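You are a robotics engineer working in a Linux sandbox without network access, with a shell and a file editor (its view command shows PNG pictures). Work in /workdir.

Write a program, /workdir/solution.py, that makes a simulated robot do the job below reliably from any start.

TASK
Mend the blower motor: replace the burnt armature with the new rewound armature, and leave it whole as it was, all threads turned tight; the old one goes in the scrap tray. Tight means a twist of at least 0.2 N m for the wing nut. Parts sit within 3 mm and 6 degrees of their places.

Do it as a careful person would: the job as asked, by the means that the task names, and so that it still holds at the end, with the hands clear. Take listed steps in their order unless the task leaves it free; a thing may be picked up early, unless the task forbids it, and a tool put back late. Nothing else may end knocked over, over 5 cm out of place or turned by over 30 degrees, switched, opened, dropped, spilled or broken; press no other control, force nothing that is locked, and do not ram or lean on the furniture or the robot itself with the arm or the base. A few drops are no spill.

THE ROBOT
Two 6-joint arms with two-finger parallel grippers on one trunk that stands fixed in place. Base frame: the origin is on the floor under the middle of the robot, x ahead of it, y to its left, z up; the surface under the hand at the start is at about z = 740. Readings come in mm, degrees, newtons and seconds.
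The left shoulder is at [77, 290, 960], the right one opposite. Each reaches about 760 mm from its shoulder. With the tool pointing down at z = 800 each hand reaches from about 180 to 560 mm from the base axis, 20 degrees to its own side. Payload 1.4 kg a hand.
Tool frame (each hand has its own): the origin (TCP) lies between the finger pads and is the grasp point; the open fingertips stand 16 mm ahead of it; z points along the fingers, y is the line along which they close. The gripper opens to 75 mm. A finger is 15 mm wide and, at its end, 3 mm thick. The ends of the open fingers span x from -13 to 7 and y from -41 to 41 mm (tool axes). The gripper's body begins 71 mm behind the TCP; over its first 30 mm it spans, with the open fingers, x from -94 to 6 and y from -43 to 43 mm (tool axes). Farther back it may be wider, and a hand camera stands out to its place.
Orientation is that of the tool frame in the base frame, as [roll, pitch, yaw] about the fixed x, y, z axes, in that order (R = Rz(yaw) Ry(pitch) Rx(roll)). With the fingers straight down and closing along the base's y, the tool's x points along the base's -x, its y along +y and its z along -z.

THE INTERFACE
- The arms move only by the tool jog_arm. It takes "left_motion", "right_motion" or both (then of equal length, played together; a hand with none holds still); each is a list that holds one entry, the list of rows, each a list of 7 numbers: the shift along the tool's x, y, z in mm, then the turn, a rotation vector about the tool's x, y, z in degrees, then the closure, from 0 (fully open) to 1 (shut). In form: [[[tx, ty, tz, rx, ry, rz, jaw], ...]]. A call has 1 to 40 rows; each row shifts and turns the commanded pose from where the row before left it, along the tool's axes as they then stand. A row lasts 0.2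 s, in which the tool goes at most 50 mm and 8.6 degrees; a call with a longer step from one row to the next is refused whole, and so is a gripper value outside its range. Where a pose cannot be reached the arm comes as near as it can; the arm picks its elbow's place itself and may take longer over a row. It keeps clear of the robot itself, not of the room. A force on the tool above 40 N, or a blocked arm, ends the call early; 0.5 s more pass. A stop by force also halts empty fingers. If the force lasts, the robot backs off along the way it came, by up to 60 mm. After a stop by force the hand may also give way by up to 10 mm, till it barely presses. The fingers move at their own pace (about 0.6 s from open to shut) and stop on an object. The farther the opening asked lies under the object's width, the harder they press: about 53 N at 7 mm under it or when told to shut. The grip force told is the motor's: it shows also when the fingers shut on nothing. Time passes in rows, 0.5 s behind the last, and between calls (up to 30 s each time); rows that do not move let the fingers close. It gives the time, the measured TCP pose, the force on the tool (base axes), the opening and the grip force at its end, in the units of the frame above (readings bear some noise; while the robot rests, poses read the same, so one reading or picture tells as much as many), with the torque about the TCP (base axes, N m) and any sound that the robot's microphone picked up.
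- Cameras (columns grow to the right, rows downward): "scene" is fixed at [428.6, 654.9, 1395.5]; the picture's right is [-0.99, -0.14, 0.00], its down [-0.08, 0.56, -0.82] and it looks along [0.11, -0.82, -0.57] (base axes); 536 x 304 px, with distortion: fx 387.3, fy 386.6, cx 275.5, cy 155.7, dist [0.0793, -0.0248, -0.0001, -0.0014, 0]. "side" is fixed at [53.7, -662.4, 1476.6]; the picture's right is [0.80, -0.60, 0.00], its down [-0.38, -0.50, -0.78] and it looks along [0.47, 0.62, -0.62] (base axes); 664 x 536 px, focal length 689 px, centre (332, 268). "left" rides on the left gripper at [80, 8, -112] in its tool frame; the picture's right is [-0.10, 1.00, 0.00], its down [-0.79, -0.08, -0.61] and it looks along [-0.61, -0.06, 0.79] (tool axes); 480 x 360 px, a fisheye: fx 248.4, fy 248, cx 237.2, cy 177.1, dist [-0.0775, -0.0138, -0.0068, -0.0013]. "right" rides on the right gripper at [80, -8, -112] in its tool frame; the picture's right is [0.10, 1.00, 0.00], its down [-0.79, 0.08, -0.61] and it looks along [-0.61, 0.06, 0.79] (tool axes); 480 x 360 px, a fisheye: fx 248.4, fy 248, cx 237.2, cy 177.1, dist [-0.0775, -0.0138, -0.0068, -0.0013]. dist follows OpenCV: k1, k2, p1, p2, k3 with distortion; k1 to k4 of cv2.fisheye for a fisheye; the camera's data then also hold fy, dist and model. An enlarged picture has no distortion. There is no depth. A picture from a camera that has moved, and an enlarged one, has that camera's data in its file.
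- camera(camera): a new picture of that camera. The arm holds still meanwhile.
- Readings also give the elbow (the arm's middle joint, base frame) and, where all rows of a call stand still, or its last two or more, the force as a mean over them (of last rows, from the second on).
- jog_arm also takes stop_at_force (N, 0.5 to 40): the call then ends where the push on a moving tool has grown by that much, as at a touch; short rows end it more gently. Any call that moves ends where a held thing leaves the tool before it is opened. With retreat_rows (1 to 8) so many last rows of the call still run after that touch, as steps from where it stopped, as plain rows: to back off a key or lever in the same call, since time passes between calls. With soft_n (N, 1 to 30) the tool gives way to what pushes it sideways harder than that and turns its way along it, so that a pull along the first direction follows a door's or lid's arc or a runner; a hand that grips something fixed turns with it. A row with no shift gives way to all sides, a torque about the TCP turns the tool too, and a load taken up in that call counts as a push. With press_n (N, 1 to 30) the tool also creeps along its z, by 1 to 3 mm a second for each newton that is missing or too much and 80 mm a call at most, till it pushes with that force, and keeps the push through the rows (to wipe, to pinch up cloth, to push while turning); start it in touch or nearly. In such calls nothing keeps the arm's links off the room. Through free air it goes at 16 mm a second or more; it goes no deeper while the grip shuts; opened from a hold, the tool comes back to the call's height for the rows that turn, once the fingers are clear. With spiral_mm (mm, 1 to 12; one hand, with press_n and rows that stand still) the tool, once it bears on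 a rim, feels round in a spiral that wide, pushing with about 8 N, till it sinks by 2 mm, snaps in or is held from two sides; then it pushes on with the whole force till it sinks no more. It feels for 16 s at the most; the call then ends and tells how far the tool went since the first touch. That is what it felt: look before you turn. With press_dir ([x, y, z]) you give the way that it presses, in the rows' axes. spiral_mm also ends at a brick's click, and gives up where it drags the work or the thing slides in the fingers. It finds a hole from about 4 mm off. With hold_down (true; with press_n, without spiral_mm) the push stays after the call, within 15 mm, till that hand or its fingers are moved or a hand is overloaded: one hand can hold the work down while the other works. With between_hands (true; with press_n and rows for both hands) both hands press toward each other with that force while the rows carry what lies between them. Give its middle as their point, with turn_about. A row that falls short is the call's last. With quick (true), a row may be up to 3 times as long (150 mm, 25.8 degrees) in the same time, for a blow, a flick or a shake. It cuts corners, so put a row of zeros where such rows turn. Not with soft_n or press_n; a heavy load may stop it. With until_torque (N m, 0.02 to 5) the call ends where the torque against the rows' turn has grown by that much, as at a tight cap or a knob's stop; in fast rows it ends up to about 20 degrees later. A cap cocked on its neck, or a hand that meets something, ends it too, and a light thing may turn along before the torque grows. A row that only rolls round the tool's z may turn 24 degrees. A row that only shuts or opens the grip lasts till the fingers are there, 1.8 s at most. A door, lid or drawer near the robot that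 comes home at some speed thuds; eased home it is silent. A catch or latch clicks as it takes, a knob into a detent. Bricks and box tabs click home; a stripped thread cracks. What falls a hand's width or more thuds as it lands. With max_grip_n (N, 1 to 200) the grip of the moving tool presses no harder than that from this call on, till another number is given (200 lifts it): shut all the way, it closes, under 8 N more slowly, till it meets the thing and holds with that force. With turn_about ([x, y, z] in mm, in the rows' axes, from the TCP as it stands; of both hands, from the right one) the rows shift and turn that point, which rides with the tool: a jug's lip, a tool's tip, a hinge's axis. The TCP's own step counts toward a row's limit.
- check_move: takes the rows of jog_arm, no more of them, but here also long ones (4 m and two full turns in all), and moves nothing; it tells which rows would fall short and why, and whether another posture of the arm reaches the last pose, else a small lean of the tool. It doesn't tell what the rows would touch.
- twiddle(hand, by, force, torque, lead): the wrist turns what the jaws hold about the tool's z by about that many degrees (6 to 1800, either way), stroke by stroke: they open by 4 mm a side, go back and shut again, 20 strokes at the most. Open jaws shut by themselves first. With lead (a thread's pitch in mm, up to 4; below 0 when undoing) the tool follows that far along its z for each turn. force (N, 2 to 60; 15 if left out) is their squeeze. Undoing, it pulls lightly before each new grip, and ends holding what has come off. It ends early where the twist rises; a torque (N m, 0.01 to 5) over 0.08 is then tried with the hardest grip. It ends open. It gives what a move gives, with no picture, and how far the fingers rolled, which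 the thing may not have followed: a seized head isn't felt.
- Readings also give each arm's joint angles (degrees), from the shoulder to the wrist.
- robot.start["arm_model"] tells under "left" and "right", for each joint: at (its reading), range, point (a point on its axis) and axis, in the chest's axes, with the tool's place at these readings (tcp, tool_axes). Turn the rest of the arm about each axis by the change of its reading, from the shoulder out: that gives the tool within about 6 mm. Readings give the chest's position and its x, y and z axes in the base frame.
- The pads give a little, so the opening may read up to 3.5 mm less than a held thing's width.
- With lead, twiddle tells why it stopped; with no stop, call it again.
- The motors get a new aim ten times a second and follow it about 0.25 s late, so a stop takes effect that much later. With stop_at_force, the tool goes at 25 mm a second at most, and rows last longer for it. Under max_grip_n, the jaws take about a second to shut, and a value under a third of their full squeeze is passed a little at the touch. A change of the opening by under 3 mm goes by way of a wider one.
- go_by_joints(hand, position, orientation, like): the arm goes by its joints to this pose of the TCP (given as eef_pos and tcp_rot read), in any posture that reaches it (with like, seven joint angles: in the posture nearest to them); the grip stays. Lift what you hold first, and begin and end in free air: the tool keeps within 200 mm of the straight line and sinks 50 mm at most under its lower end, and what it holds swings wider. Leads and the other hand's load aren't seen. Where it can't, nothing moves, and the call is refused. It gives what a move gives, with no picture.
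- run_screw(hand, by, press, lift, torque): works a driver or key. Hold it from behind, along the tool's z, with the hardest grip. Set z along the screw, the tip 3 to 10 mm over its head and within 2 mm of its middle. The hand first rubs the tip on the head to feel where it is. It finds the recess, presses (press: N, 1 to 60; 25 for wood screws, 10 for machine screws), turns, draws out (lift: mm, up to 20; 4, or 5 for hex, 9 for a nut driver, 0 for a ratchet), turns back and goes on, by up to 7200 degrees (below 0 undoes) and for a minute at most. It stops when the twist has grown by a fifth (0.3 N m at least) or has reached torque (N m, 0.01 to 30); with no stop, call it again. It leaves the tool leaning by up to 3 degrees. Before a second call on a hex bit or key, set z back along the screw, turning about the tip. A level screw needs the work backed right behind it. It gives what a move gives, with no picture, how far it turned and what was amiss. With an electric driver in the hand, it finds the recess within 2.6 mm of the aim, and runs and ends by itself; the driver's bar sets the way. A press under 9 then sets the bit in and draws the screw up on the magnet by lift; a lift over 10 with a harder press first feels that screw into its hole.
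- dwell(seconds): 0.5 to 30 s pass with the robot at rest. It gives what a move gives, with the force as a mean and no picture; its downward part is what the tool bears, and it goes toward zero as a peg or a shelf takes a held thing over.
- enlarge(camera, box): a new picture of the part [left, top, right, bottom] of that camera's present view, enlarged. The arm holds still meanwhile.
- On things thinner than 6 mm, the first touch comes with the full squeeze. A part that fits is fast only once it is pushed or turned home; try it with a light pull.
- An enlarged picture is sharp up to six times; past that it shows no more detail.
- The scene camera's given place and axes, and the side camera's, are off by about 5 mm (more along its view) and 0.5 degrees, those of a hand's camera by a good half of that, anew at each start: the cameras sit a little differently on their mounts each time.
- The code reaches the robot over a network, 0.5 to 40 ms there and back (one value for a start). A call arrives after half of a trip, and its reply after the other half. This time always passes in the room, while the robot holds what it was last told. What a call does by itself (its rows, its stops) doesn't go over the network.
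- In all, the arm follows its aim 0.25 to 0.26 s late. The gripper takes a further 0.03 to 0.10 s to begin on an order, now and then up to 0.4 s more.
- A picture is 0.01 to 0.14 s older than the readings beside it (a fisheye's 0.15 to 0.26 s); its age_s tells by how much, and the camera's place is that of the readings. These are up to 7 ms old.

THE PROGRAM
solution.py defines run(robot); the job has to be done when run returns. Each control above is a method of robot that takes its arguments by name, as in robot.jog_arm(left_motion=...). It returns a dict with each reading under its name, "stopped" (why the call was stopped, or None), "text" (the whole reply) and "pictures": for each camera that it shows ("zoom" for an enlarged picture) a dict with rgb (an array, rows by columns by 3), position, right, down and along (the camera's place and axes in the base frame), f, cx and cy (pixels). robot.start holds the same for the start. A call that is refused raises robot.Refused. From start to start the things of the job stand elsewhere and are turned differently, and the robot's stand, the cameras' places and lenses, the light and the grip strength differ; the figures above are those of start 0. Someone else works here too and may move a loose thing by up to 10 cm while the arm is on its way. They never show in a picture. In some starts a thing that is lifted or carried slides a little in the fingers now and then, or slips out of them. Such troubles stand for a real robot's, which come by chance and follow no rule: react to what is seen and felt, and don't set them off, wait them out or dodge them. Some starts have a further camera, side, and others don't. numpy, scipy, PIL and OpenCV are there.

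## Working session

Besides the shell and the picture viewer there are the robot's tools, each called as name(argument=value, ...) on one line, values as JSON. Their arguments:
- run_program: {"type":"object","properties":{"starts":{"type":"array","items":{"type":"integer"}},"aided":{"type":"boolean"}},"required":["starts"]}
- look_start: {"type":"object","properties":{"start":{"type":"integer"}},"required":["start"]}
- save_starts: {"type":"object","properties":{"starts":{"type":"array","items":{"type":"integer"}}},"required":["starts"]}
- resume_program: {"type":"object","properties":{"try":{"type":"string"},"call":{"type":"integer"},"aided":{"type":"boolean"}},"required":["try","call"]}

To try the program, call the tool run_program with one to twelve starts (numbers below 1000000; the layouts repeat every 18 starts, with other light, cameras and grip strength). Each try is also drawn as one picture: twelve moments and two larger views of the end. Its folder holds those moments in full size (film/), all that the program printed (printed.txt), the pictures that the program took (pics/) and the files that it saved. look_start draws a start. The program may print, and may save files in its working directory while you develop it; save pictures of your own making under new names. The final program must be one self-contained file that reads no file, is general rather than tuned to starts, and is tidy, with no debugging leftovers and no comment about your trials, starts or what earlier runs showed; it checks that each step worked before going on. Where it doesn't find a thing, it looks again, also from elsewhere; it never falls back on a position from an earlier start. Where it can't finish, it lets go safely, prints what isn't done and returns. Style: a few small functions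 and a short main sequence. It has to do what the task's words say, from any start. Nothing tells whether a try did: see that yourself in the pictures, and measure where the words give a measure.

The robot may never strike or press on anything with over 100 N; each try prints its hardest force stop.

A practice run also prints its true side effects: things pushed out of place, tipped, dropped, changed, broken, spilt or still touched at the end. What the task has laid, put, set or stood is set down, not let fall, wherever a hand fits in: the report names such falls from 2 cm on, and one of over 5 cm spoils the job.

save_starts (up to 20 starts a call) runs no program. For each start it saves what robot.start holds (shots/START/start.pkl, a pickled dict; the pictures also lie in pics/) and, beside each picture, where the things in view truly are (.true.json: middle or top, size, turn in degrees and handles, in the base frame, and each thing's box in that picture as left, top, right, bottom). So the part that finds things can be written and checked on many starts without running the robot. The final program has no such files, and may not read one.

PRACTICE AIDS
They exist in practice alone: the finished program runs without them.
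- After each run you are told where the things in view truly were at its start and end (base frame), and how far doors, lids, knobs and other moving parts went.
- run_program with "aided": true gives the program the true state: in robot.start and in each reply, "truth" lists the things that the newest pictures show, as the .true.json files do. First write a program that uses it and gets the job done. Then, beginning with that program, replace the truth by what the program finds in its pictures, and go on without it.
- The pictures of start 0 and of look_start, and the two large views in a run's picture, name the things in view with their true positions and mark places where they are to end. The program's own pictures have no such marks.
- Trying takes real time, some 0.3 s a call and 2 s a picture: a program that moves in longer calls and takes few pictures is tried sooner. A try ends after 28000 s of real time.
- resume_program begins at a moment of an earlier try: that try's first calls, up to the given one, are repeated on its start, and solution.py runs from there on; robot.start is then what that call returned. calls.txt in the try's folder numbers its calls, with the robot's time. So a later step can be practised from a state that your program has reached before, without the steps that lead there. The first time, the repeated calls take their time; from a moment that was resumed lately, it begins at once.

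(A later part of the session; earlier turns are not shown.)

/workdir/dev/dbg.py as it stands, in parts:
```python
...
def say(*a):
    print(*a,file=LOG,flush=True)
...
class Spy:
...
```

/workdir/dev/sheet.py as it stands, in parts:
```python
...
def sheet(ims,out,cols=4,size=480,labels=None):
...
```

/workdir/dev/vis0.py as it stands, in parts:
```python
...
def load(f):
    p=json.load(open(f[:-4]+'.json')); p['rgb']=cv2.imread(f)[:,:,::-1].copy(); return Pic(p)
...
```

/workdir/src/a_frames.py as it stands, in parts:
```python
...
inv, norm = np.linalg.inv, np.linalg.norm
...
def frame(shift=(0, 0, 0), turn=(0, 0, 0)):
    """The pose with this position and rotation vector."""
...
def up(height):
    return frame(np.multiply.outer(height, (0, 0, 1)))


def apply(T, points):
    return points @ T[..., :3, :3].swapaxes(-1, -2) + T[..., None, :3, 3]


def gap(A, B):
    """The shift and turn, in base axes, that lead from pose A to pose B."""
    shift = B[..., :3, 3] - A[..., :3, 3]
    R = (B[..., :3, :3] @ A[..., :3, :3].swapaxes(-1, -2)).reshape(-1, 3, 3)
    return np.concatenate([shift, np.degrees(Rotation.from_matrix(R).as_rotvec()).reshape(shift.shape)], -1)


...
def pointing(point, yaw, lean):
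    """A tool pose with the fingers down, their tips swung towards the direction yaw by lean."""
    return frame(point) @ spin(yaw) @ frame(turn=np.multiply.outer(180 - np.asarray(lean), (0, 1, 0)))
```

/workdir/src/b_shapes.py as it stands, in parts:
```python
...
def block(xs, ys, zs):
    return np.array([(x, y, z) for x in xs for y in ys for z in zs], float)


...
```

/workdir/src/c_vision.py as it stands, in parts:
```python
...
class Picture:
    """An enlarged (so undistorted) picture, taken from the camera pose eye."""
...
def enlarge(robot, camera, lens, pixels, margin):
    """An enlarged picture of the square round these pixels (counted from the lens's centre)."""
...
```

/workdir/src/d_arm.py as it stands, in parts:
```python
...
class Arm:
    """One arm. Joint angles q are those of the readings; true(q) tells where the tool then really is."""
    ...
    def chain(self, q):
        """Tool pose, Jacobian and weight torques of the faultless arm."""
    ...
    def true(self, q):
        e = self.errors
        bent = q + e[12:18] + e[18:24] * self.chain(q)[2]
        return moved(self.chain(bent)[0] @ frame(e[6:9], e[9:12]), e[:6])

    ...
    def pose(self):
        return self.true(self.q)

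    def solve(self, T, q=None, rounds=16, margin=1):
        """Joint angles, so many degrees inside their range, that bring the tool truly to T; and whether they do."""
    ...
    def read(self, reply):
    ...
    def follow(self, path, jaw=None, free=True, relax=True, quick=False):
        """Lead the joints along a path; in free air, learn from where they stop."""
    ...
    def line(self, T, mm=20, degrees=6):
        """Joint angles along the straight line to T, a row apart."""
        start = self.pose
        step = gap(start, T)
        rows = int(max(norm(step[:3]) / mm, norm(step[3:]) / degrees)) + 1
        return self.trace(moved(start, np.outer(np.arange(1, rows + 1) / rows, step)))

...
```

```bash
cd /workdir && cat dev/dbg.py dev/x7.py build.sh dev/sheet.py dev/t1.py
```

```text
import pickle, time, os
np.set_printoptions(precision=2, suppress=True, linewidth=170)
def draw(picture, things, scale=1.5, hide=()):
    im=cv2.resize(np.ascontiguousarray(picture.rgb[:,:,::-1]),None,fx=scale,fy=scale,interpolation=cv2.INTER_CUBIC)
    for k,t in enumerate(things):
        if (t.shape.stuff=="vague").all(): continue
        uv=(picture.outline(t.shape,t.pose,[o for o in list(things)+list(hide) if o is not t],3)[1]+.5)*scale-.5
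        for p in uv: cv2.circle(im,(int(p[0]*8),int(p[1]*8)),5,[(0,255,0),(255,0,255),(255,255,0),(0,0,255),(0,255,255)][k%5],-1,cv2.LINE_AA,3)
    return im
LOG=open("log.txt","w") if os.path.exists("solution.py") and not os.path.exists("src") else None
def say(*a):
    print(*a,file=LOG,flush=True)
COUNT=[0]
def snap(tag,picture,things,hide=()):
    COUNT[0]+=1; cv2.imwrite(f"v{COUNT[0]:03d}_{tag}.jpg",draw(picture,things,1.25,hide))
def state(A,tag="",T=None):
    r=A.reply; h=A.side
    say(f"#{len(CALLS)} {r['t']:.0f}s",tag,"at",A.pose[:3,3],"" if T is None else gap(T,A.pose),"F",r[h+"_force"],"M",r[h+"_ft_torque"],"o",A.opening,r[h+"_grasp_force"],"q",A.q.round(0).astype(int),"b",A.bias)
def truth(robot):
    t=robot.start["truth"]; t=t["things"] if isinstance(t,dict) else t
    return {x["name"]:x for x in t}

CALLS=[]
class Spy:
    def __init__(s,robot): s.r=robot; s.start=robot.start; s.Refused=robot.Refused; s.f=open("calls.pkl","wb")
    def __getattr__(s,name):
        def call(**kw):
            r=getattr(s.r,name)(**kw); CALLS.append(name)
            pickle.dump((name,kw,{k:v for k,v in r.items() if k!="pictures"}),s.f); s.f.flush()
            odd=[l for l in r["text"].split("\n") if not l.startswith(("t:","left_","right_","chest ","left joints allow","right joints allow","truth"))]
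            if odd and name not in ("enlarge","camera","check_move"): say("   !!",len(CALLS),name,odd)
            return r
        return call

def run(robot):
    robot=Spy(robot); A=Arm(robot,"left"); R=Arm(robot,"right")
    M=frame((*truth(robot)["brush bridge"]["centre"][:2],TABLE))
    motor=Thing("motor",STATOR,M); bridge=Thing("bridge",BRIDGE,M@up(91)); old=Thing("old",ARMATURE,M@up(10))
    nuts=[Thing("nut",NUT,M@frame((0,46*s,99),(0,0,90))) for s in SIDES]; things=[motor,bridge,old]+nuts
    R.jump(R.solve(pointing((250,-350,1000),0,10),rounds=20)[0])
    az=np.degrees(np.arctan2(M[1,3]-300,M[0,3]-60))
    A.jump(A.solve(pointing(M[:3,3]+(-70,0,240),az,30),rounds=20)[0]); A.follow(A.line(pointing(M[:3,3]+(-30,0,190),az,25)),75)
    tips=apply(A.pose,block((-25,7),(-48,48),(-25,16)))
    pic=A.look(tips); f,b=A.hand
    step,q,_=fit(pic,f.shape,f.pose,[b],spread(3,3,3,.3,.3,.3),f.pose[:3,3]); F=about(f.pose[:3,3],step)@f.pose
    A.mount=inv(F)@pic.eye; say("mount",step,q,A.mount[:3,3]); f.pose=F; snap("fing",pic,[f],[b])
    def bearings(tag):
        pic=A.look(np.vstack([motor.corners,bridge.corners])); piv=A.pose[:3,3]
        step,q,info=fit(pic,STATOR,M,things[1:]+A.hand,4*A.doubt,piv)
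        say("   look",tag,step,round(q,2))
        if q>.55: A.learn(-step,inv(info+np.eye(6)*1e-3)*.3)
        pic.eye=A.pose@A.mount
        return pic
    def seenut(n,tag,pic):
        best=max((fit(pic,NUT,n.pose@spin(a),[t for t in things if t is not n]+A.hand,spread(.5,.5,1.5,1,1,12),n.pose[:3,3])+(a,) for a in (0,)),key=lambda r:r[1])
        n.pose=about(n.pose[:3,3],best[0])@n.pose@spin(best[3]); g=gap(np.eye(4),inv(M)@n.pose); say("   nut",tag,g,round(best[1],2)); snap(tag,pic,things,A.hand)
    bearings("first")
    n=nuts[0]; stud=M@frame((0,-46,0))
    def grasp(yaw,z,lean,tips): 
        return stud@pointing(np.multiply.outer(z+(13.5 if tips else 6.5),(0,0,1)),yaw,lean)@frame((1.5,0,-9) if tips else (-2,0,-13))
    yaws=np.arange(-180,181,5.)
    for lean in (5,10,15,20):
        ok=A.solve(grasp(yaws,110,lean,1),rounds=25,margin=5)[1]; say(lean,yaws[ok][[0,-1]] if ok.any() else None)
        if ok.sum()>38: break
    lo,hi=yaws[ok][[0,-1]]; back=180 if hi-lo>=180 else 90; hi=(lo+hi+back)/2
    A.follow(A.line(grasp(az,135,25,1)),45); bearings("over")
    yaw=0; tips=True
    A.follow(A.line(grasp(yaw,110,lean,1))); pic=bearings("turned"); seenut(n,"start",pic)
    z=99.; total=0
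    A.follow(A.line(grasp(yaw,z,lean,tips),5))
    for k in range(45):
        G=grasp(yaw,z,lean,tips); state(A,"back",G)
        A.settle(G,2); A.grip(0); state(A,"shut",G)
        ys=np.linspace(yaw,hi,int((hi-yaw)/15.1)+2)[1:]
        A.follow(A.trace(grasp(ys,z+(ys-yaw)/360,lean,tips)),free=False,quick=True); z+=(hi-yaw)/360; state(A,"turned",grasp(hi,z,lean,tips))
        n.pose=n.pose@spin(hi-yaw)@up((hi-yaw)/360); total+=hi-yaw
        before=A.pose
        if z>102 or k<2:
            A.follow(A.line(up(4)@A.pose),free=False,relax=False); state(A,"pull",before)
            if (A.pose-before)[2,3]>3:
                say("free?",total); A.follow(A.line(up(10)@A.pose)); state(A,"lift",before); n.pose=A.pose@inv(before)@n.pose; seenut(n,"lifted",bearings("lifted")); A.look(n.corners); break
            A.follow(A.line(before),45,free=False)
        else: A.grip(45)
        if k%4==0: seenut(n,"turn%d_%d"%(k,total),bearings("turn"))
        yaw=hi-back; tips=tips^(back==90)
        ys=np.linspace(hi,yaw,int((hi-yaw)/15.1)+2)[1:]
        A.follow(A.trace(grasp(ys,z,lean,tips)),quick=True)
#!/bin/sh
cat src/[a-d]_*.py dev/dbg.py "$@" > solution.py && python3 -m py_compile solution.py
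import cv2,numpy as np,sys,glob
def sheet(ims,out,cols=4,size=480,labels=None):
    cells=[]
    for i,im in enumerate(ims):
        lab=labels[i] if labels else None
        if isinstance(im,str):
            lab=lab or im.split('/')[-1][:-4]; im=cv2.imread(im)
        k=size/max(im.shape[:2]); im=cv2.resize(im,None,fx=k,fy=k,interpolation=cv2.INTER_AREA if k<1 else cv2.INTER_CUBIC)
        c=np.zeros((size,size,3),np.uint8); c[:im.shape[0],:im.shape[1]]=im[:size,:size]
        if lab: cv2.putText(c,str(lab),(3,14),0,.5,(0,255,255),1)
        cells.append(c)
    while len(cells)%cols: cells.append(np.zeros((size,size,3),np.uint8))
    cv2.imwrite(out,np.vstack([np.hstack(cells[i:i+cols]) for i in range(0,len(cells),cols)]))
if __name__=='__main__':
    d=sys.argv[1]; cols=int(sys.argv[2]); size=int(sys.argv[3])
    fs=[f for n in sys.argv[4:] for f in sorted(glob.glob(f'{d}/pics/{int(n):03d}_*.png'))]
    sheet(fs,'my/a.png',cols,size)
import glob,json
for f in sorted(glob.glob('src/[a-d]_*.py'))+['dev/dbg.py']: exec(open(f).read())
from sheet import sheet
def loadpic(f,eye=None):
    d=json.load(open(f[:-4]+'.json')); d['rgb']=cv2.imread(f)[:,:,::-1].copy()
    E=frame(d['position']); E[:3,:3]=Rotation.from_matrix(np.array([d['right'],d['down'],d['along']]).T).as_matrix()
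    return Picture(d,E)
if __name__=='__main__':
    ims=[]
    for f in sorted(glob.glob('runs/008_start2/pics/*_zoom.png'))[6:12]:
        p=loadpic(f); M=frame((497,70,740)); tool=p.eye@inv(frame((80,8,-112),(-28.42,-31.36,91.78)))
        hand=[Thing('f',fingers(75),tool),Thing('b',HAND_BODY,tool)]
        def parts(M): return [Thing('b',BRIDGE,M@up(91)),Thing('a',ARMATURE,M@up(10))]+[Thing('n',NUT,M@frame((0,46*s,99),(0,0,90))) for s in SIDES]
        t=time.time(); piv=tool[:3,3]
        step,q,info=fit(p,STATOR,M,hand+parts(M),spread(8,8,8,2,2,2),piv); M1=about(piv,step)@M
        step2,q2,info=fit(p,STATOR,M1,hand+parts(M1),spread(1,1,1,.3,.3,.3),piv); M2=about(piv,step2)@M1
        print(step,q,step2,q2,np.sqrt(np.diag(inv(info))),time.time()-t)
        ims.append(draw(p,[Thing('m',STATOR,M2)]+parts(M2),hide=hand))
    sheet(ims,'my/a.png',3,660)
```

```bash
cd /workdir && grep -E "nut |pull|!!" runs/018_start0/log.txt | cut -c1-130 | head -60; ls runs/018_start0; cat runs/018_start0/printed.txt | tail -20
```

```text
   nut start [  0.09 -45.92  99.     0.07   0.07  90.06] 0.84
#13 15s pull at [493.16  22.66 861.86] [ 0.09 -0.29  0.16  0.05  0.22 -0.04] F [-4.4, 4.2, 0.1] M [-0.33, -0.14, -0.06] o 30.6 53.
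   nut turn0_12 [  0.08 -46.    98.91   0.23  -0.18 104.06] 0.9
#19 23s pull at [495.49  25.64 858.71] [0.48 0.42 0.22 0.21 0.28 0.09] F [1.7, -1.4, 0.2] M [0.02, 0.02, -0.07] o 12.2 53.0 q [ 33
   nut turn4_372 [  0.15 -46.01  99.95   0.44  -0.34 103.34] 0.87
   nut turn8_732 [  0.17 -45.96 100.96   0.67  -0.36 104.01] 0.93
#66 101s pull at [491.27  22.62 862.89] [-0.09 -0.01 -0.22 -0.    0.19 -0.05] F [-2.1, 2.5, 0.3] M [0.01, 0.0, 0.0] o 30.7 52.8 q 
   nut turn12_1092 [  0.19 -45.92 101.84   0.72  -0.51 103.11] 0.88
#72 110s pull at [494.7   23.38 864.17] [ 0.29 -0.09  0.07  0.06  0.11  0.02] F [-1.2, 0.7, 0.4] M [-0.03, -0.04, 0.01] o 12.3 53.
#81 123s pull at [490.64  22.85 864.88] [-0.18 -0.01  0.07  0.02  0.28  0.01] F [-2.6, 1.4, 0.3] M [-0.02, -0.01, -0.05] o 30.6 53
#86 131s pull at [494.4   22.89 860.21] [ 0.2   0.12  0.1   0.27  0.47 -0.01] F [-2.0, 1.2, -0.2] M [-0.08, -0.09, 0.01] o 12.3 53
#93 141s pull at [490.25  22.47 862.18] [ 0.01  0.01 -0.04 -0.03  0.48 -0.02] F [-3.1, 2.3, -0.6] M [-0.13, -0.05, -0.02] o 30.7 5
   nut turn16_1452 [  0.19 -45.85 102.78   0.76  -0.63 102.52] 0.9
#99 150s pull at [493.66  23.15 863.89] [ 0.01 -0.09 -0.14  0.05  0.23 -0.03] F [-4.2, 3.0, -1.7] M [-0.03, -0.07, 0.0] o 12.3 52.
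#104 159s pull at [492.53  23.1  862.28] [ 0.2   0.3  -0.   -0.02  0.1   0.02] F [-3.1, 2.8, 0.4] M [-0.1, -0.03, -0.02] o 30.8 53
#109 167s pull at [493.92  23.77 862.87] [ 0.29  0.42 -0.23  0.09  0.22  0.01] F [-2.8, 2.0, -2.0] M [-0.02, -0.07, 0.0] o 12.3 53
#114 175s pull at [493.24  24.02 870.02] [0.42 0.8  0.46 0.06 0.38 0.03] F [2.1, -1.8, -0.4] M [-0.06, -0.01, 0.03] o 30.6 52.6 q 
   nut turn20_1812 [  0.25 -45.89 103.77   0.77  -0.77 103.65] 0.93
#120 183s pull at [494.56  23.58 864.88] [ 0.2   0.21 -0.26  0.14  0.35 -0.04] F [-5.2, 3.7, -3.8] M [-0.03, -0.09, -0.03] o 12.3 
#127 194s pull at [490.91  23.18 864.44] [ 0.11  0.31  0.06  0.06  0.26 -0.  ] F [-1.3, -0.8, -1.2] M [-0.11, -0.02, 0.02] o 30.7 
#132 202s pull at [492.88  22.64 864.12] [0.1  0.12 0.35 0.1  0.28 0.05] F [-4.7, 3.5, -0.8] M [-0.08, -0.12, -0.03] o 12.3 52.4 q
#137 210s pull at [491.54  22.47 869.67] [-0.41 -0.11  1.35  0.14  0.21 -0.03] F [-3.8, 2.1, -1.1] M [-0.01, -0.02, 0.0] o 30.6 53
   nut turn24_2172 [  0.28 -45.98 104.81   0.79  -0.9  103.49] 0.9
#143 219s pull at [493.24  23.33 864.97] [-0.22 -0.18  0.59  0.    0.18  0.01] F [-3.4, 2.7, 0.2] M [0.02, -0.07, 0.04] o 12.3 53.
#148 227s pull at [491.32  23.25 870.16] [0.19 0.7  2.36 0.14 0.22 0.03] F [-2.1, 2.9, -1.3] M [-0.02, -0.03, -0.02] o 30.6 53.7 q
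#153 235s pull at [493.24  23.4  866.69] [-0.79  0.08  0.69  0.04  0.22 -0.05] F [-1.5, 0.5, -0.6] M [-0.02, 0.01, 0.01] o 12.3 53
#158 243s pull at [491.65  24.76 870.9 ] [-0.5   1.08  1.75  0.18  0.38  0.09] F [-1.6, 1.1, -0.2] M [-0.01, 0.01, 0.0] o 30.6 53.
   nut turn28_2532 [  0.27 -45.87 104.81   0.55  -1.06 100.02] 0.87
   !! 163 jog_arm ['stopped in row 8 (left hand): the held thing left the tool; the commanded pose is now the measured one']
#164 252s pull at [476.9   19.72 865.68] [-0.73  0.67 -0.15  0.38  0.11  0.01] F [-1.1, -0.6, -0.1] M [-0.03, 0.05, 0.02] o 0.0 41
#171 262s pull at [493.97  24.32 871.26] [-0.11  0.81  0.98  0.04  0.16  0.11] F [-3.0, 1.6, -1.2] M [-0.04, 0.01, -0.01] o 13.3 5
   !! 172 jog_arm ['heard: thud']
   !! 175 jog_arm ['stopped in row 7 (left hand): the held thing left the tool; the commanded pose is now the measured one']
#176 270s pull at [495.63  23.6  871.82] [-1.    0.47  3.36  0.19  0.3  -0.02] F [-1.7, 1.1, -1.3] M [0.03, -0.01, 0.0] o 0.0 31.1
   nut lifted [ -1.89 -44.77 118.21   1.21  -0.06  -5.53] 0.18
calls.pkl
calls.txt
film
film.png
log.txt
pics
printed.txt
solution.py
v001_fing.jpg
v002_start.jpg
v003_turn0_12.jpg
v004_turn4_372.jpg
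v005_turn8_732.jpg
v006_turn12_1092.jpg
v007_turn16_1452.jpg
v008_turn20_1812.jpg
v009_turn24_2172.jpg
v010_turn28_2532.jpg
v011_lifted.jpg
```

```bash
cd /workdir && PYTHONPATH=$PYTHONPATH:dev python3 -c "
from sheet import sheet
import glob
fs=sorted(glob.glob('runs/018_start0/v*.jpg'))
print(fs)
sheet(fs[-9:],'my/a.png',3,560)
"
```

```text
['runs/018_start0/v001_fing.jpg', 'runs/018_start0/v002_start.jpg', 'runs/018_start0/v003_turn0_12.jpg', 'runs/018_start0/v004_turn4_372.jpg', 'runs/018_start0/v005_turn8_732.jpg', 'runs/018_start0/v006_turn12_1092.jpg', 'runs/018_start0/v007_turn16_1452.jpg', 'runs/018_start0/v008_turn20_1812.jpg', 'runs/018_start0/v009_turn24_2172.jpg', 'runs/018_start0/v010_turn28_2532.jpg', 'runs/018_start0/v011_lifted.jpg']
```

View /workdir/my/a.png

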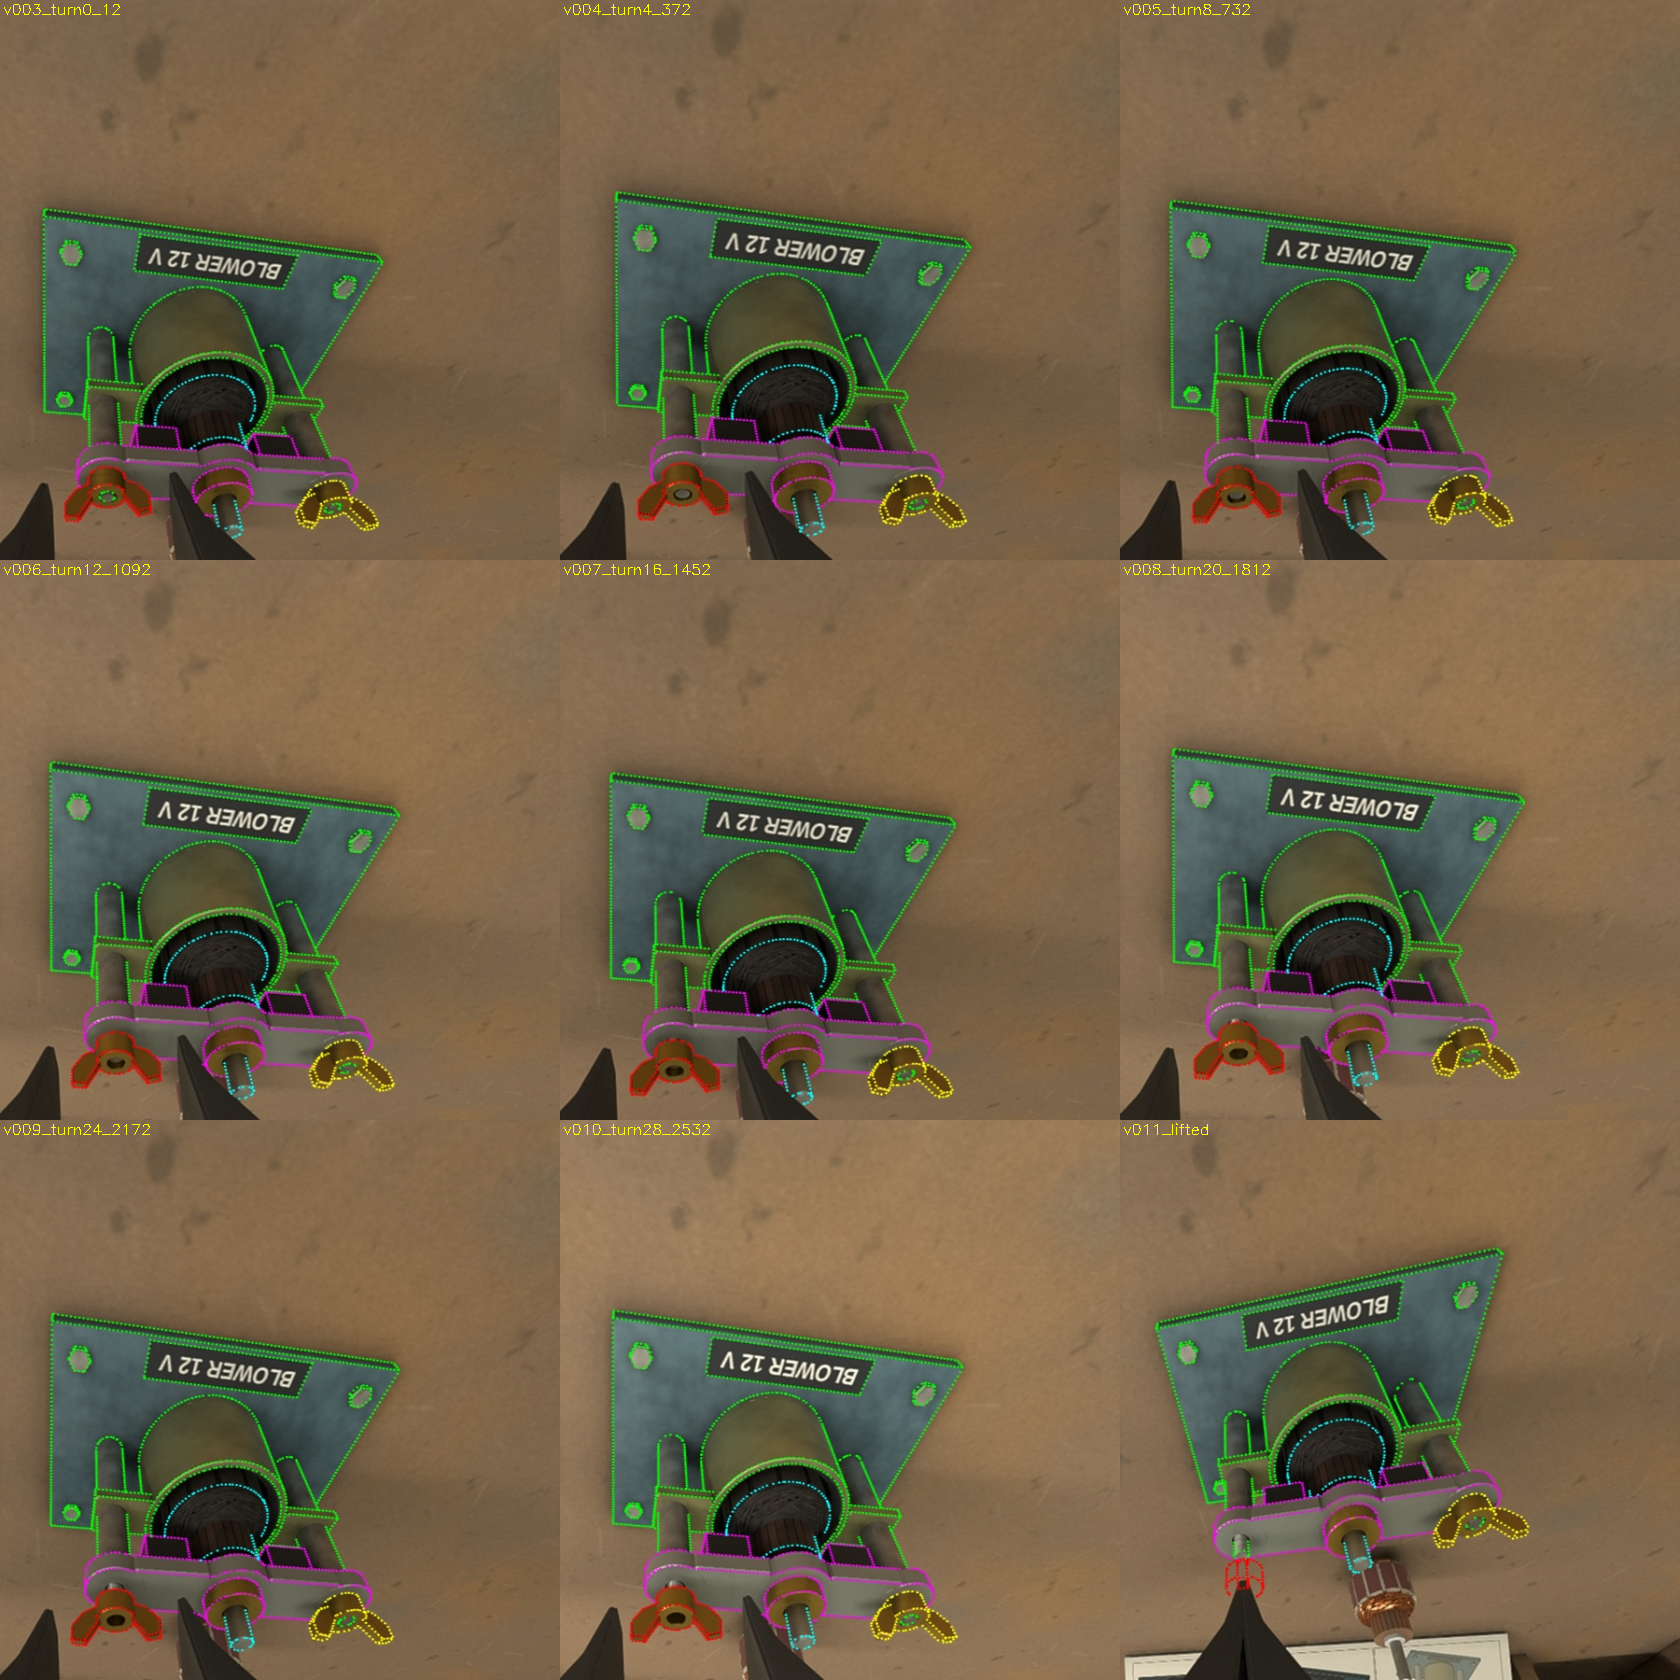

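```bash
cd /workdir && PYTHONPATH=$PYTHONPATH:dev python3 -c "
from sheet import sheet
import glob,cv2,numpy as np
ims=[cv2.imread(f'shots/{n}/pics/000_scene.png') for n in (0,1,2,3,5,7,9,11,14,15,16,17)]
ims=[cv2.resize(i,(640,int(640*i.shape[0]/i.shape[1]))) for i in ims]
h=max(i.shape[0] for i in ims)
ims=[np.pad(i,((0,h-i.shape[0]),(0,0),(0,0))) for i in ims]
cv2.imwrite('my/a.png',np.vstack([np.hstack(ims[i:i+3]) for i in range(0,12,3)]))
"; ls shots/0 shots/0/pics; cat shots/16/pics/000_scene.true.json | head -c 2500
```

```text
shots/0:
pics
start.pkl

shots/0/pics:
000_left.json
000_left.png
000_left.true.json
000_right.json
000_right.png
000_right.true.json
000_scene.json
000_scene.png
000_scene.true.json
000_side.json
000_side.png
000_side.true.json
{"time_s": 0.0, "things": [{"name": "rewound armature", "centre": [349.0, 164.0, 796.0], "size": [45.0, 45.0, 112.0], "yaw": -117.0, "tilt": 0, "foot_top_z": [740.0, 852.0], "box": [285, 164, 302, 192]}, {"name": "brush bridge", "centre": [447.0, 270.0, 831.0], "size": [114.0, 29.0, 32.0], "yaw": -90.0, "tilt": 0, "foot_top_z": [815.0, 847.0], "box": [275, 199, 310, 235]}, {"name": "wing nut", "centre": [447.0, 316.0, 848.0], "size": [32.0, 13.0, 18.0], "yaw": -90.0, "tilt": 0, "foot_top_z": [839.0, 857.0], "box": [300, 220, 311, 232]}, {"name": "wing nut", "centre": [447.0, 224.0, 848.0], "size": [32.0, 13.0, 18.0], "yaw": -90.0, "tilt": 0, "foot_top_z": [839.0, 857.0], "box": [275, 194, 285, 204]}, {"name": "burnt armature", "centre": [447.0, 270.0, 806.0], "size": [45.0, 45.0, 112.0], "yaw": -90.0, "tilt": 0, "foot_top_z": [750.0, 862.0], "box": [283, 208, 299, 234]}, {"name": "scrap", "top": [465.0, -150.0, 744.0], "size": [154.0, 104.0], "yaw": -90.0}, {"name": "scrap tray", "centre": [465.0, -150.0, 755.0], "size":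 [160.0, 110.0, 30.0], "yaw": -90.0, "tilt": 0, "foot_top_z": [740.0, 770.0], "box": [175, 119, 229, 167]}, {"name": "leaflet", "centre": [640.0, 191.0, 873.0], "size": [420.0, 193.0, 265.0], "yaw": -95.0, "tilt": 0, "foot_top_z": [740.0, 1005.0], "box": [121, 140, 292, 314]}]}
```

View /workdir/my/a.png

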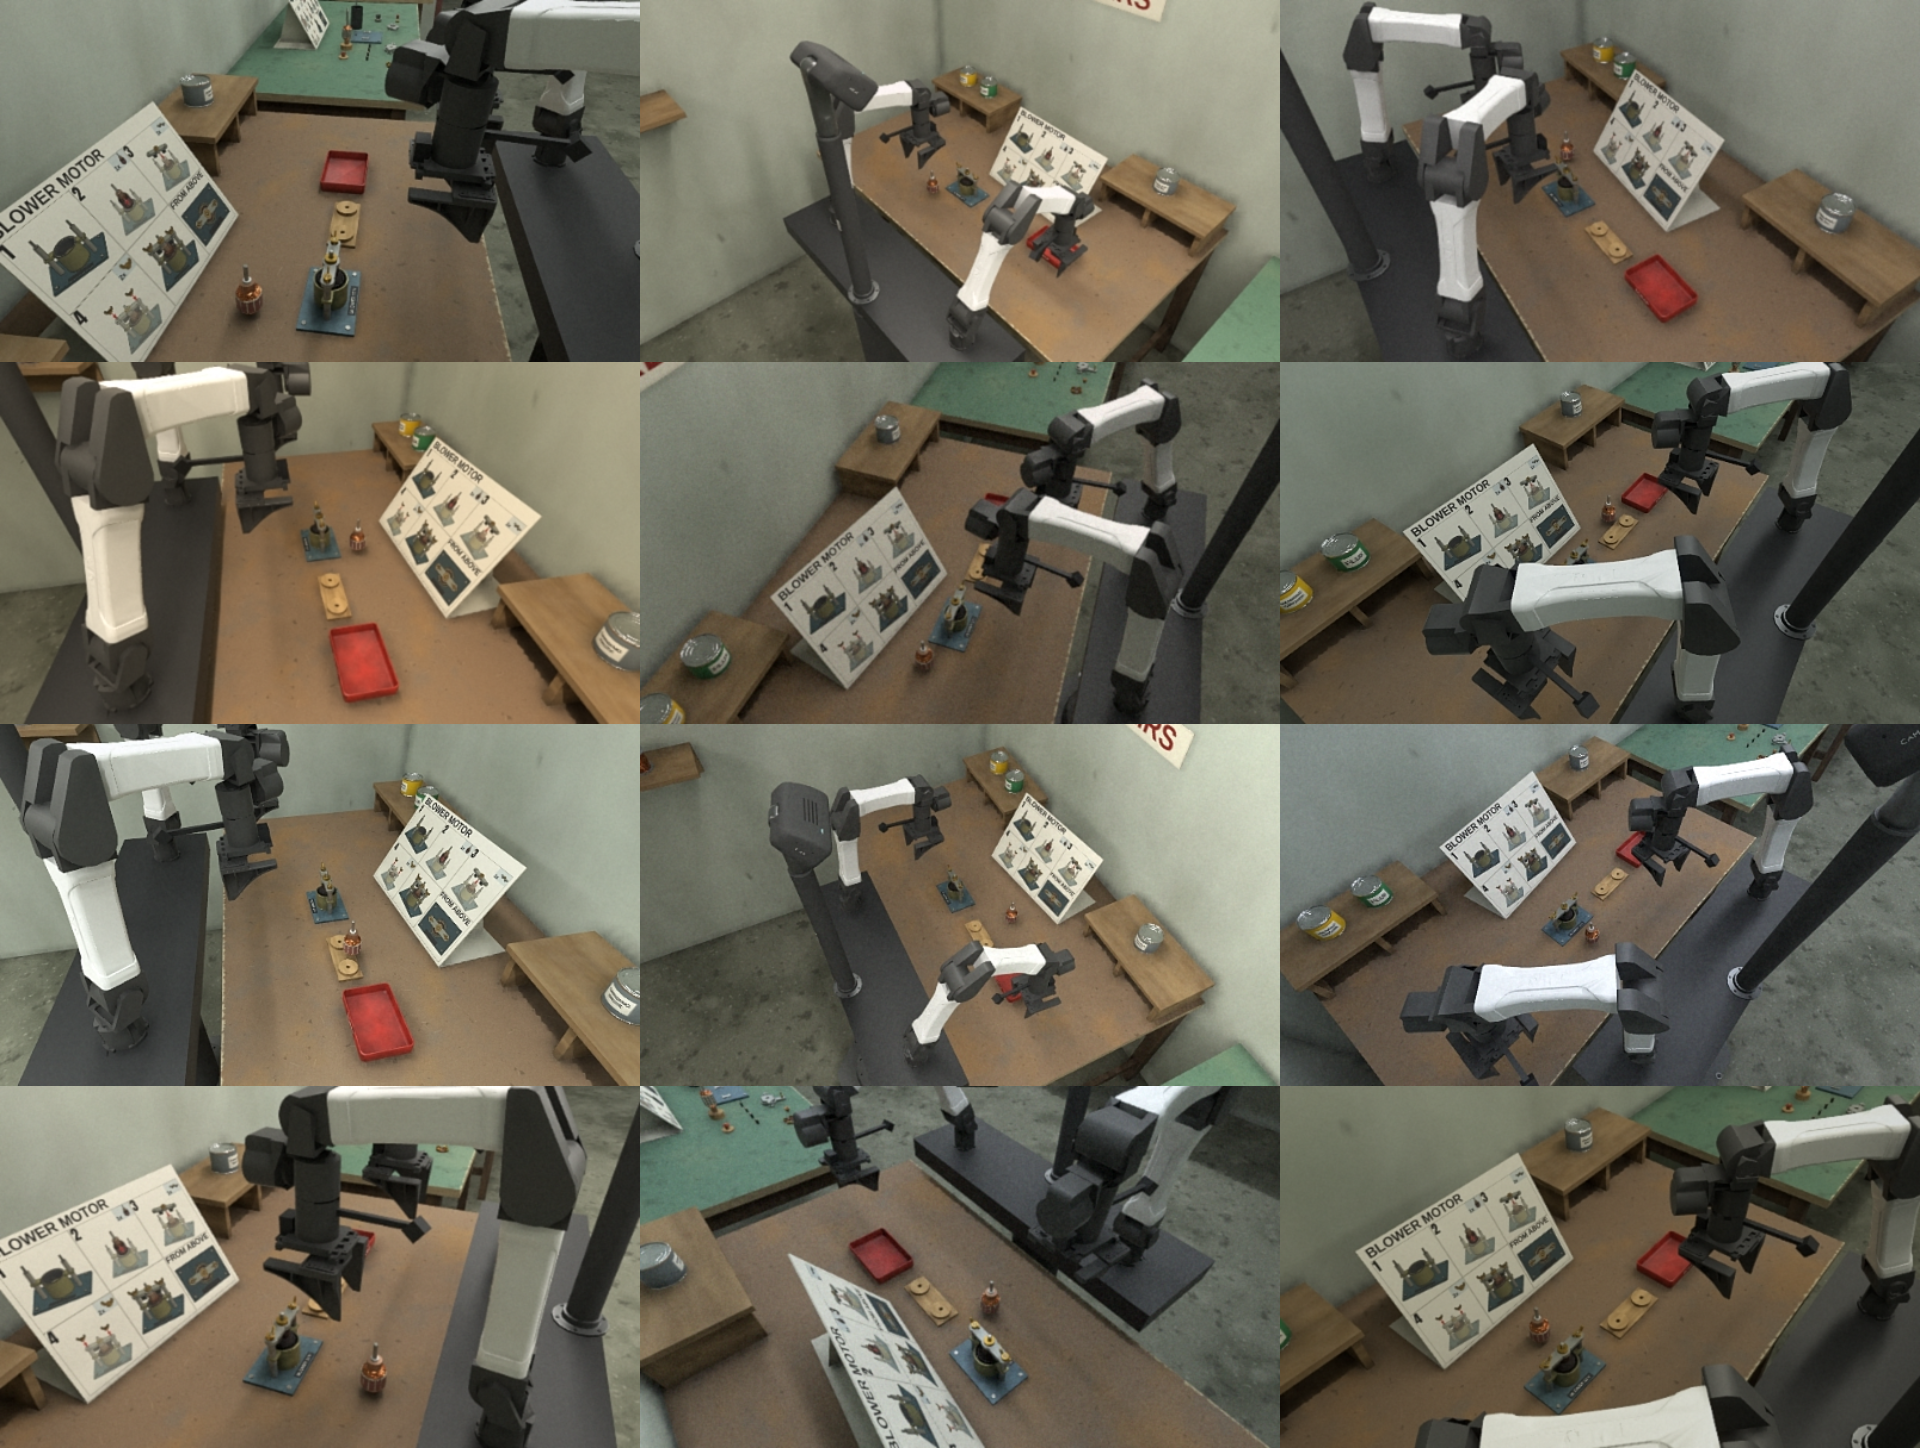

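```bash
cd /workdir && cat > dev/off.py <<'E'
import glob,json,pickle,sys
for f in sorted(glob.glob('src/[a-h]_*.py'))+['dev/dbg.py']: exec(compile(open(f).read(),f,'exec'))
from sheet import sheet
class Fake:
    def __init__(s,n): s.start=pickle.load(open(f'shots/{n}/start.pkl','rb'))
def eye_of(d):
    E=frame(d['position']); E[:3,:3]=Rotation.from_matrix(np.array([d['right'],d['down'],d['along']]).T).as_matrix(); return E
def loadpic(f,eye=None):
    d=json.load(open(f[:-4]+'.json')); d['rgb']=cv2.imread(f)[:,:,::-1].copy()
    return Picture(d,eye_of(d))
def true_things(n):
    out={}
    for f in glob.glob(f'shots/{n}/pics/*.true.json'):
        for t in json.load(open(f))['things']: out[t['name']]=t
    return out
E
PYTHONPATH=$PYTHONPATH:dev python3 -c "
exec(open('dev/off.py').read())
for s in ('left','right'):
    A=Arm(Fake(0),s); print(A.range, A.zero, A.points, A.axes, A.tool, A.q,sep='\n')
    print(gap(A.chain(A.q)[0]@A.mount, eye_of(A.lens)))
print(Fake(0).start.keys()); print({k:(v if k!='rgb' else v.shape) for k,v in Fake(0).start['pictures']['scene'].items()})
"; ls runs/00*/pics | head -100 | tr '\n' ' '; python3 -c "
import cv2,glob
print({cv2.imread(f).shape for f in glob.glob('/workdir/runs/00[2-8]*/pics/*zoom.png')})"
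```

```text
[[-148.  173.]
 [ -88.  118.]
 [  24.  175.]
 [ -88.   88.]
 [   2.  178.]
 [-118.  118.]]
[28.97 12.31 83.64 84.11 89.62 28.76]
[[  59.78  300.02  919.1 ]
 [  77.28  290.33  960.  ]
 [ 126.49  263.05 1217.9 ]
 [ 345.24  142.14 1252.2 ]
 [ 379.75  123.05 1178.2 ]
 [ 345.04  142.04 1142.9 ]]
[[ 0.    0.   -1.  ]
 [ 0.48  0.88  0.  ]
 [ 0.48  0.88  0.  ]
 [ 0.48  0.88  0.  ]
 [ 0.88 -0.48 -0.  ]
 [ 0.    0.01  1.  ]]
[[  -1.      0.     -0.    300.44]
 [   0.      1.     -0.01  141.42]
 [   0.     -0.01   -1.   1012.1 ]
 [   0.      0.      0.      1.  ]]
[28.96 12.33 83.64 84.09 89.64 28.76]
[-0.05  2.01 -0.57  0.03  0.   -0.  ]
[[-148.  173.]
 [ -88.  118.]
 [  24.  175.]
 [ -88.   88.]
 [   2.  178.]
 [-118.  118.]]
[40.6   9.9  86.58 83.58 90.1  40.28]
[[  60.02 -299.98  919.1 ]
 [  75.21 -286.97  960.  ]
 [ 109.6  -257.36 1220.1 ]
 [ 299.54  -94.48 1252.  ]
 [ 329.53  -68.87 1178.  ]
 [ 299.54  -94.58 1142.7 ]]
[[ 0.    0.    1.  ]
 [-0.65  0.76  0.  ]
 [-0.65  0.76  0.  ]
 [-0.65  0.76  0.  ]
 [-0.76 -0.65  0.  ]
 [ 0.   -0.   -1.  ]]
[[  -1.     -0.01    0.    255.54]
 [  -0.01    1.     -0.    -95.2 ]
 [  -0.     -0.     -1.   1011.7 ]
 [   0.      0.      0.      1.  ]]
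[40.56  9.91 86.54 83.57 90.1  40.29]
[-0.75  0.33  0.75 -0.    0.02  0.03]
dict_keys(['stopped', 'text', 't', 'left_eef_pos', 'left_tcp_rot', 'left_force', 'left_ft_torque', 'left_opening', 'left_grasp_force', 'left_joint angles', 'left_elbow', 'right_eef_pos', 'right_tcp_rot', 'right_force', 'right_ft_torque', 'right_opening', 'right_grasp_force', 'right_joint angles', 'right_elbow', 'chest position', 'chest axes', 'pictures', 'arm_model'])
{'position': array([ 428.6,  654.9, 1395.5]), 'right': array([-0.99, -0.14,  0.  ]), 'down': array([-0.08,  0.56, -0.82]), 'along': array([ 0.11, -0.82, -0.57]), 'f': 387.3, 'cx': 275.5, 'cy': 155.7, 'fy': 386.6, 'dist': array([ 0.08, -0.02, -0.  , -0.  ,  0.  ]), 'model': 'radial', 'age_s': 0.043, 'rgb': (304, 536, 3)}
runs/002_start0/pics: 000_left.json 000_left.png 000_right.json 000_right.png 000_scene.json 000_scene.png 000_side.json 000_side.png 001_zoom.json 001_zoom.png 002_zoom.json 002_zoom.png 003_zoom.json 003_zoom.png 004_zoom.json 004_zoom.png 005_zoom.json 005_zoom.png 006_zoom.json 006_zoom.png 007_zoom.json 007_zoom.png 008_zoom.json 008_zoom.png 009_zoom.json 009_zoom.png 010_zoom.json 010_zoom.png 011_zoom.json 011_zoom.png  runs/003_start0/pics: 000_left.json 000_left.png 000_right.json 000_right.png 000_scene.json 000_scene.png 000_side.json 000_side.png 004_left.json 004_left.png 008_left.json 008_left.png 009_zoom.json 009_zoom.png 010_zoom.json 010_zoom.png 013_left.json 013_left.png 014_zoom.json 014_zoom.png 015_zoom.json 015_zoom.png 018_left.json 018_left.png 019_zoom.json 019_zoom.png 020_zoom.json 020_zoom.png 024_left.json 024_left.png 025_zoom.json 025_zoom.png 026_zoom.json 026_zoom.png 029_left.json 029_left.png 030_zoom.json 030_zoom.png 031_zoom.json 031_zoom.png 035_left.json 035_left.png 036_zoom.json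 036_zoom.png 037_zoom.json 037_zoom.png 040_left.json 040_left.png 041_zoom.json 041_zoom.png 042_zoom.json 042_zoom.png 046_left.json 046_left.png 047_zoom.json 047_zoom.png 048_zoom.json 048_zoom.png  runs/004_start0/pics: 000_left.json 000_left.png 000_right.json 000_right.png 000_scene.json 000_scene.png 000_side.json {(536, 664, 3), (306, 536, 3), (480, 480, 3)}
```

```bash
cd /workdir && PYTHONPATH=$PYTHONPATH:dev python3 -c "
exec(open('dev/off.py').read())
for n in list(range(26))+[36,1000,5004]:
    s=Fake(n).start; p=s['pictures']; t=true_things(n)
    print(n,p['scene']['position'],p['scene']['along'],p['scene']['rgb'].shape,round(p['scene']['f']),p['scene'].get('model'), 'side',p['side']['position'] if 'side' in p else None, s['left_eef_pos'],s['right_eef_pos'],t['leaflet']['centre'][:2],t['leaflet']['yaw'])
"
cat > dev/x8.py <<'E'

def fixed(robot,name,points):
    lens=robot.start["pictures"][name]
    E=frame(lens["position"]); E[:3,:3]=np.array([lens["right"],lens["down"],lens["along"]]).T
    p=apply(inv(E),points); px=p[:,:2]/np.maximum(p[:,2:],50)*lens["f"]+[lens["cx"],lens["cy"]]
    size=np.array(lens["rgb"].shape[1::-1]); px=np.clip(px,0,size)
    return robot.enlarge(camera=name,box=np.r_[px.min(0),px.max(0)].round().astype(int).tolist())
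def run(robot):
    robot=Spy(robot); arms=[Arm(robot,"left"),Arm(robot,"right")]
    fixed(robot,"scene",apply(arms[0].pose,block((-130,110),(-60,60),(-280,20))))
    for A,s in zip(arms,(1,-1)):
        if A.pose[2,3]<1000: A.follow(A.line(up(1000-A.pose[2,3])@A.pose))
        q=A.solve(pointing((230,430*s,1050),37*s,0),rounds=25)[0]; say(q)
        A.follow(np.linspace(A.q,q,14)[1:])
    for name in ("scene","side"):
        if name in robot.start["pictures"]:
            robot.camera(camera=name)
            for y in (-300,0,300): fixed(robot,name,block((250,720),(y-220,y+220),(740,800)))
    for A,s in zip(arms,(1,-1)):
        q=A.solve(pointing((380,200*s,1060),-10*s,15),rounds=25)[0]; say(q); back=A.q
        A.follow(np.linspace(A.q,q,14)[1:])
        robot.enlarge(camera=A.side,box=[0,0,260,260]); robot.enlarge(camera=A.side,box=[220,0,480,260])
        A.follow(np.linspace(A.q,back,14)[1:])
E
./build.sh dev/x8.py
```

```text
Traceback (most recent call last):
  File "<string>", line 5, in <module>
    print(n,p['scene']['position'],p['scene']['along'],p['scene']['rgb'].shape,round(p['scene']['f']),p['scene'].get('model'), 'side',p['side']['position'] if 'side' in p else None, s['left_eef_pos'],s['right_eef_pos'],t['leaflet']['centre'][:2],t['leaflet']['yaw'])
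                                                                                                                                                                                                                           ~^^^^^^^^^^^
KeyError: 'leaflet'
```

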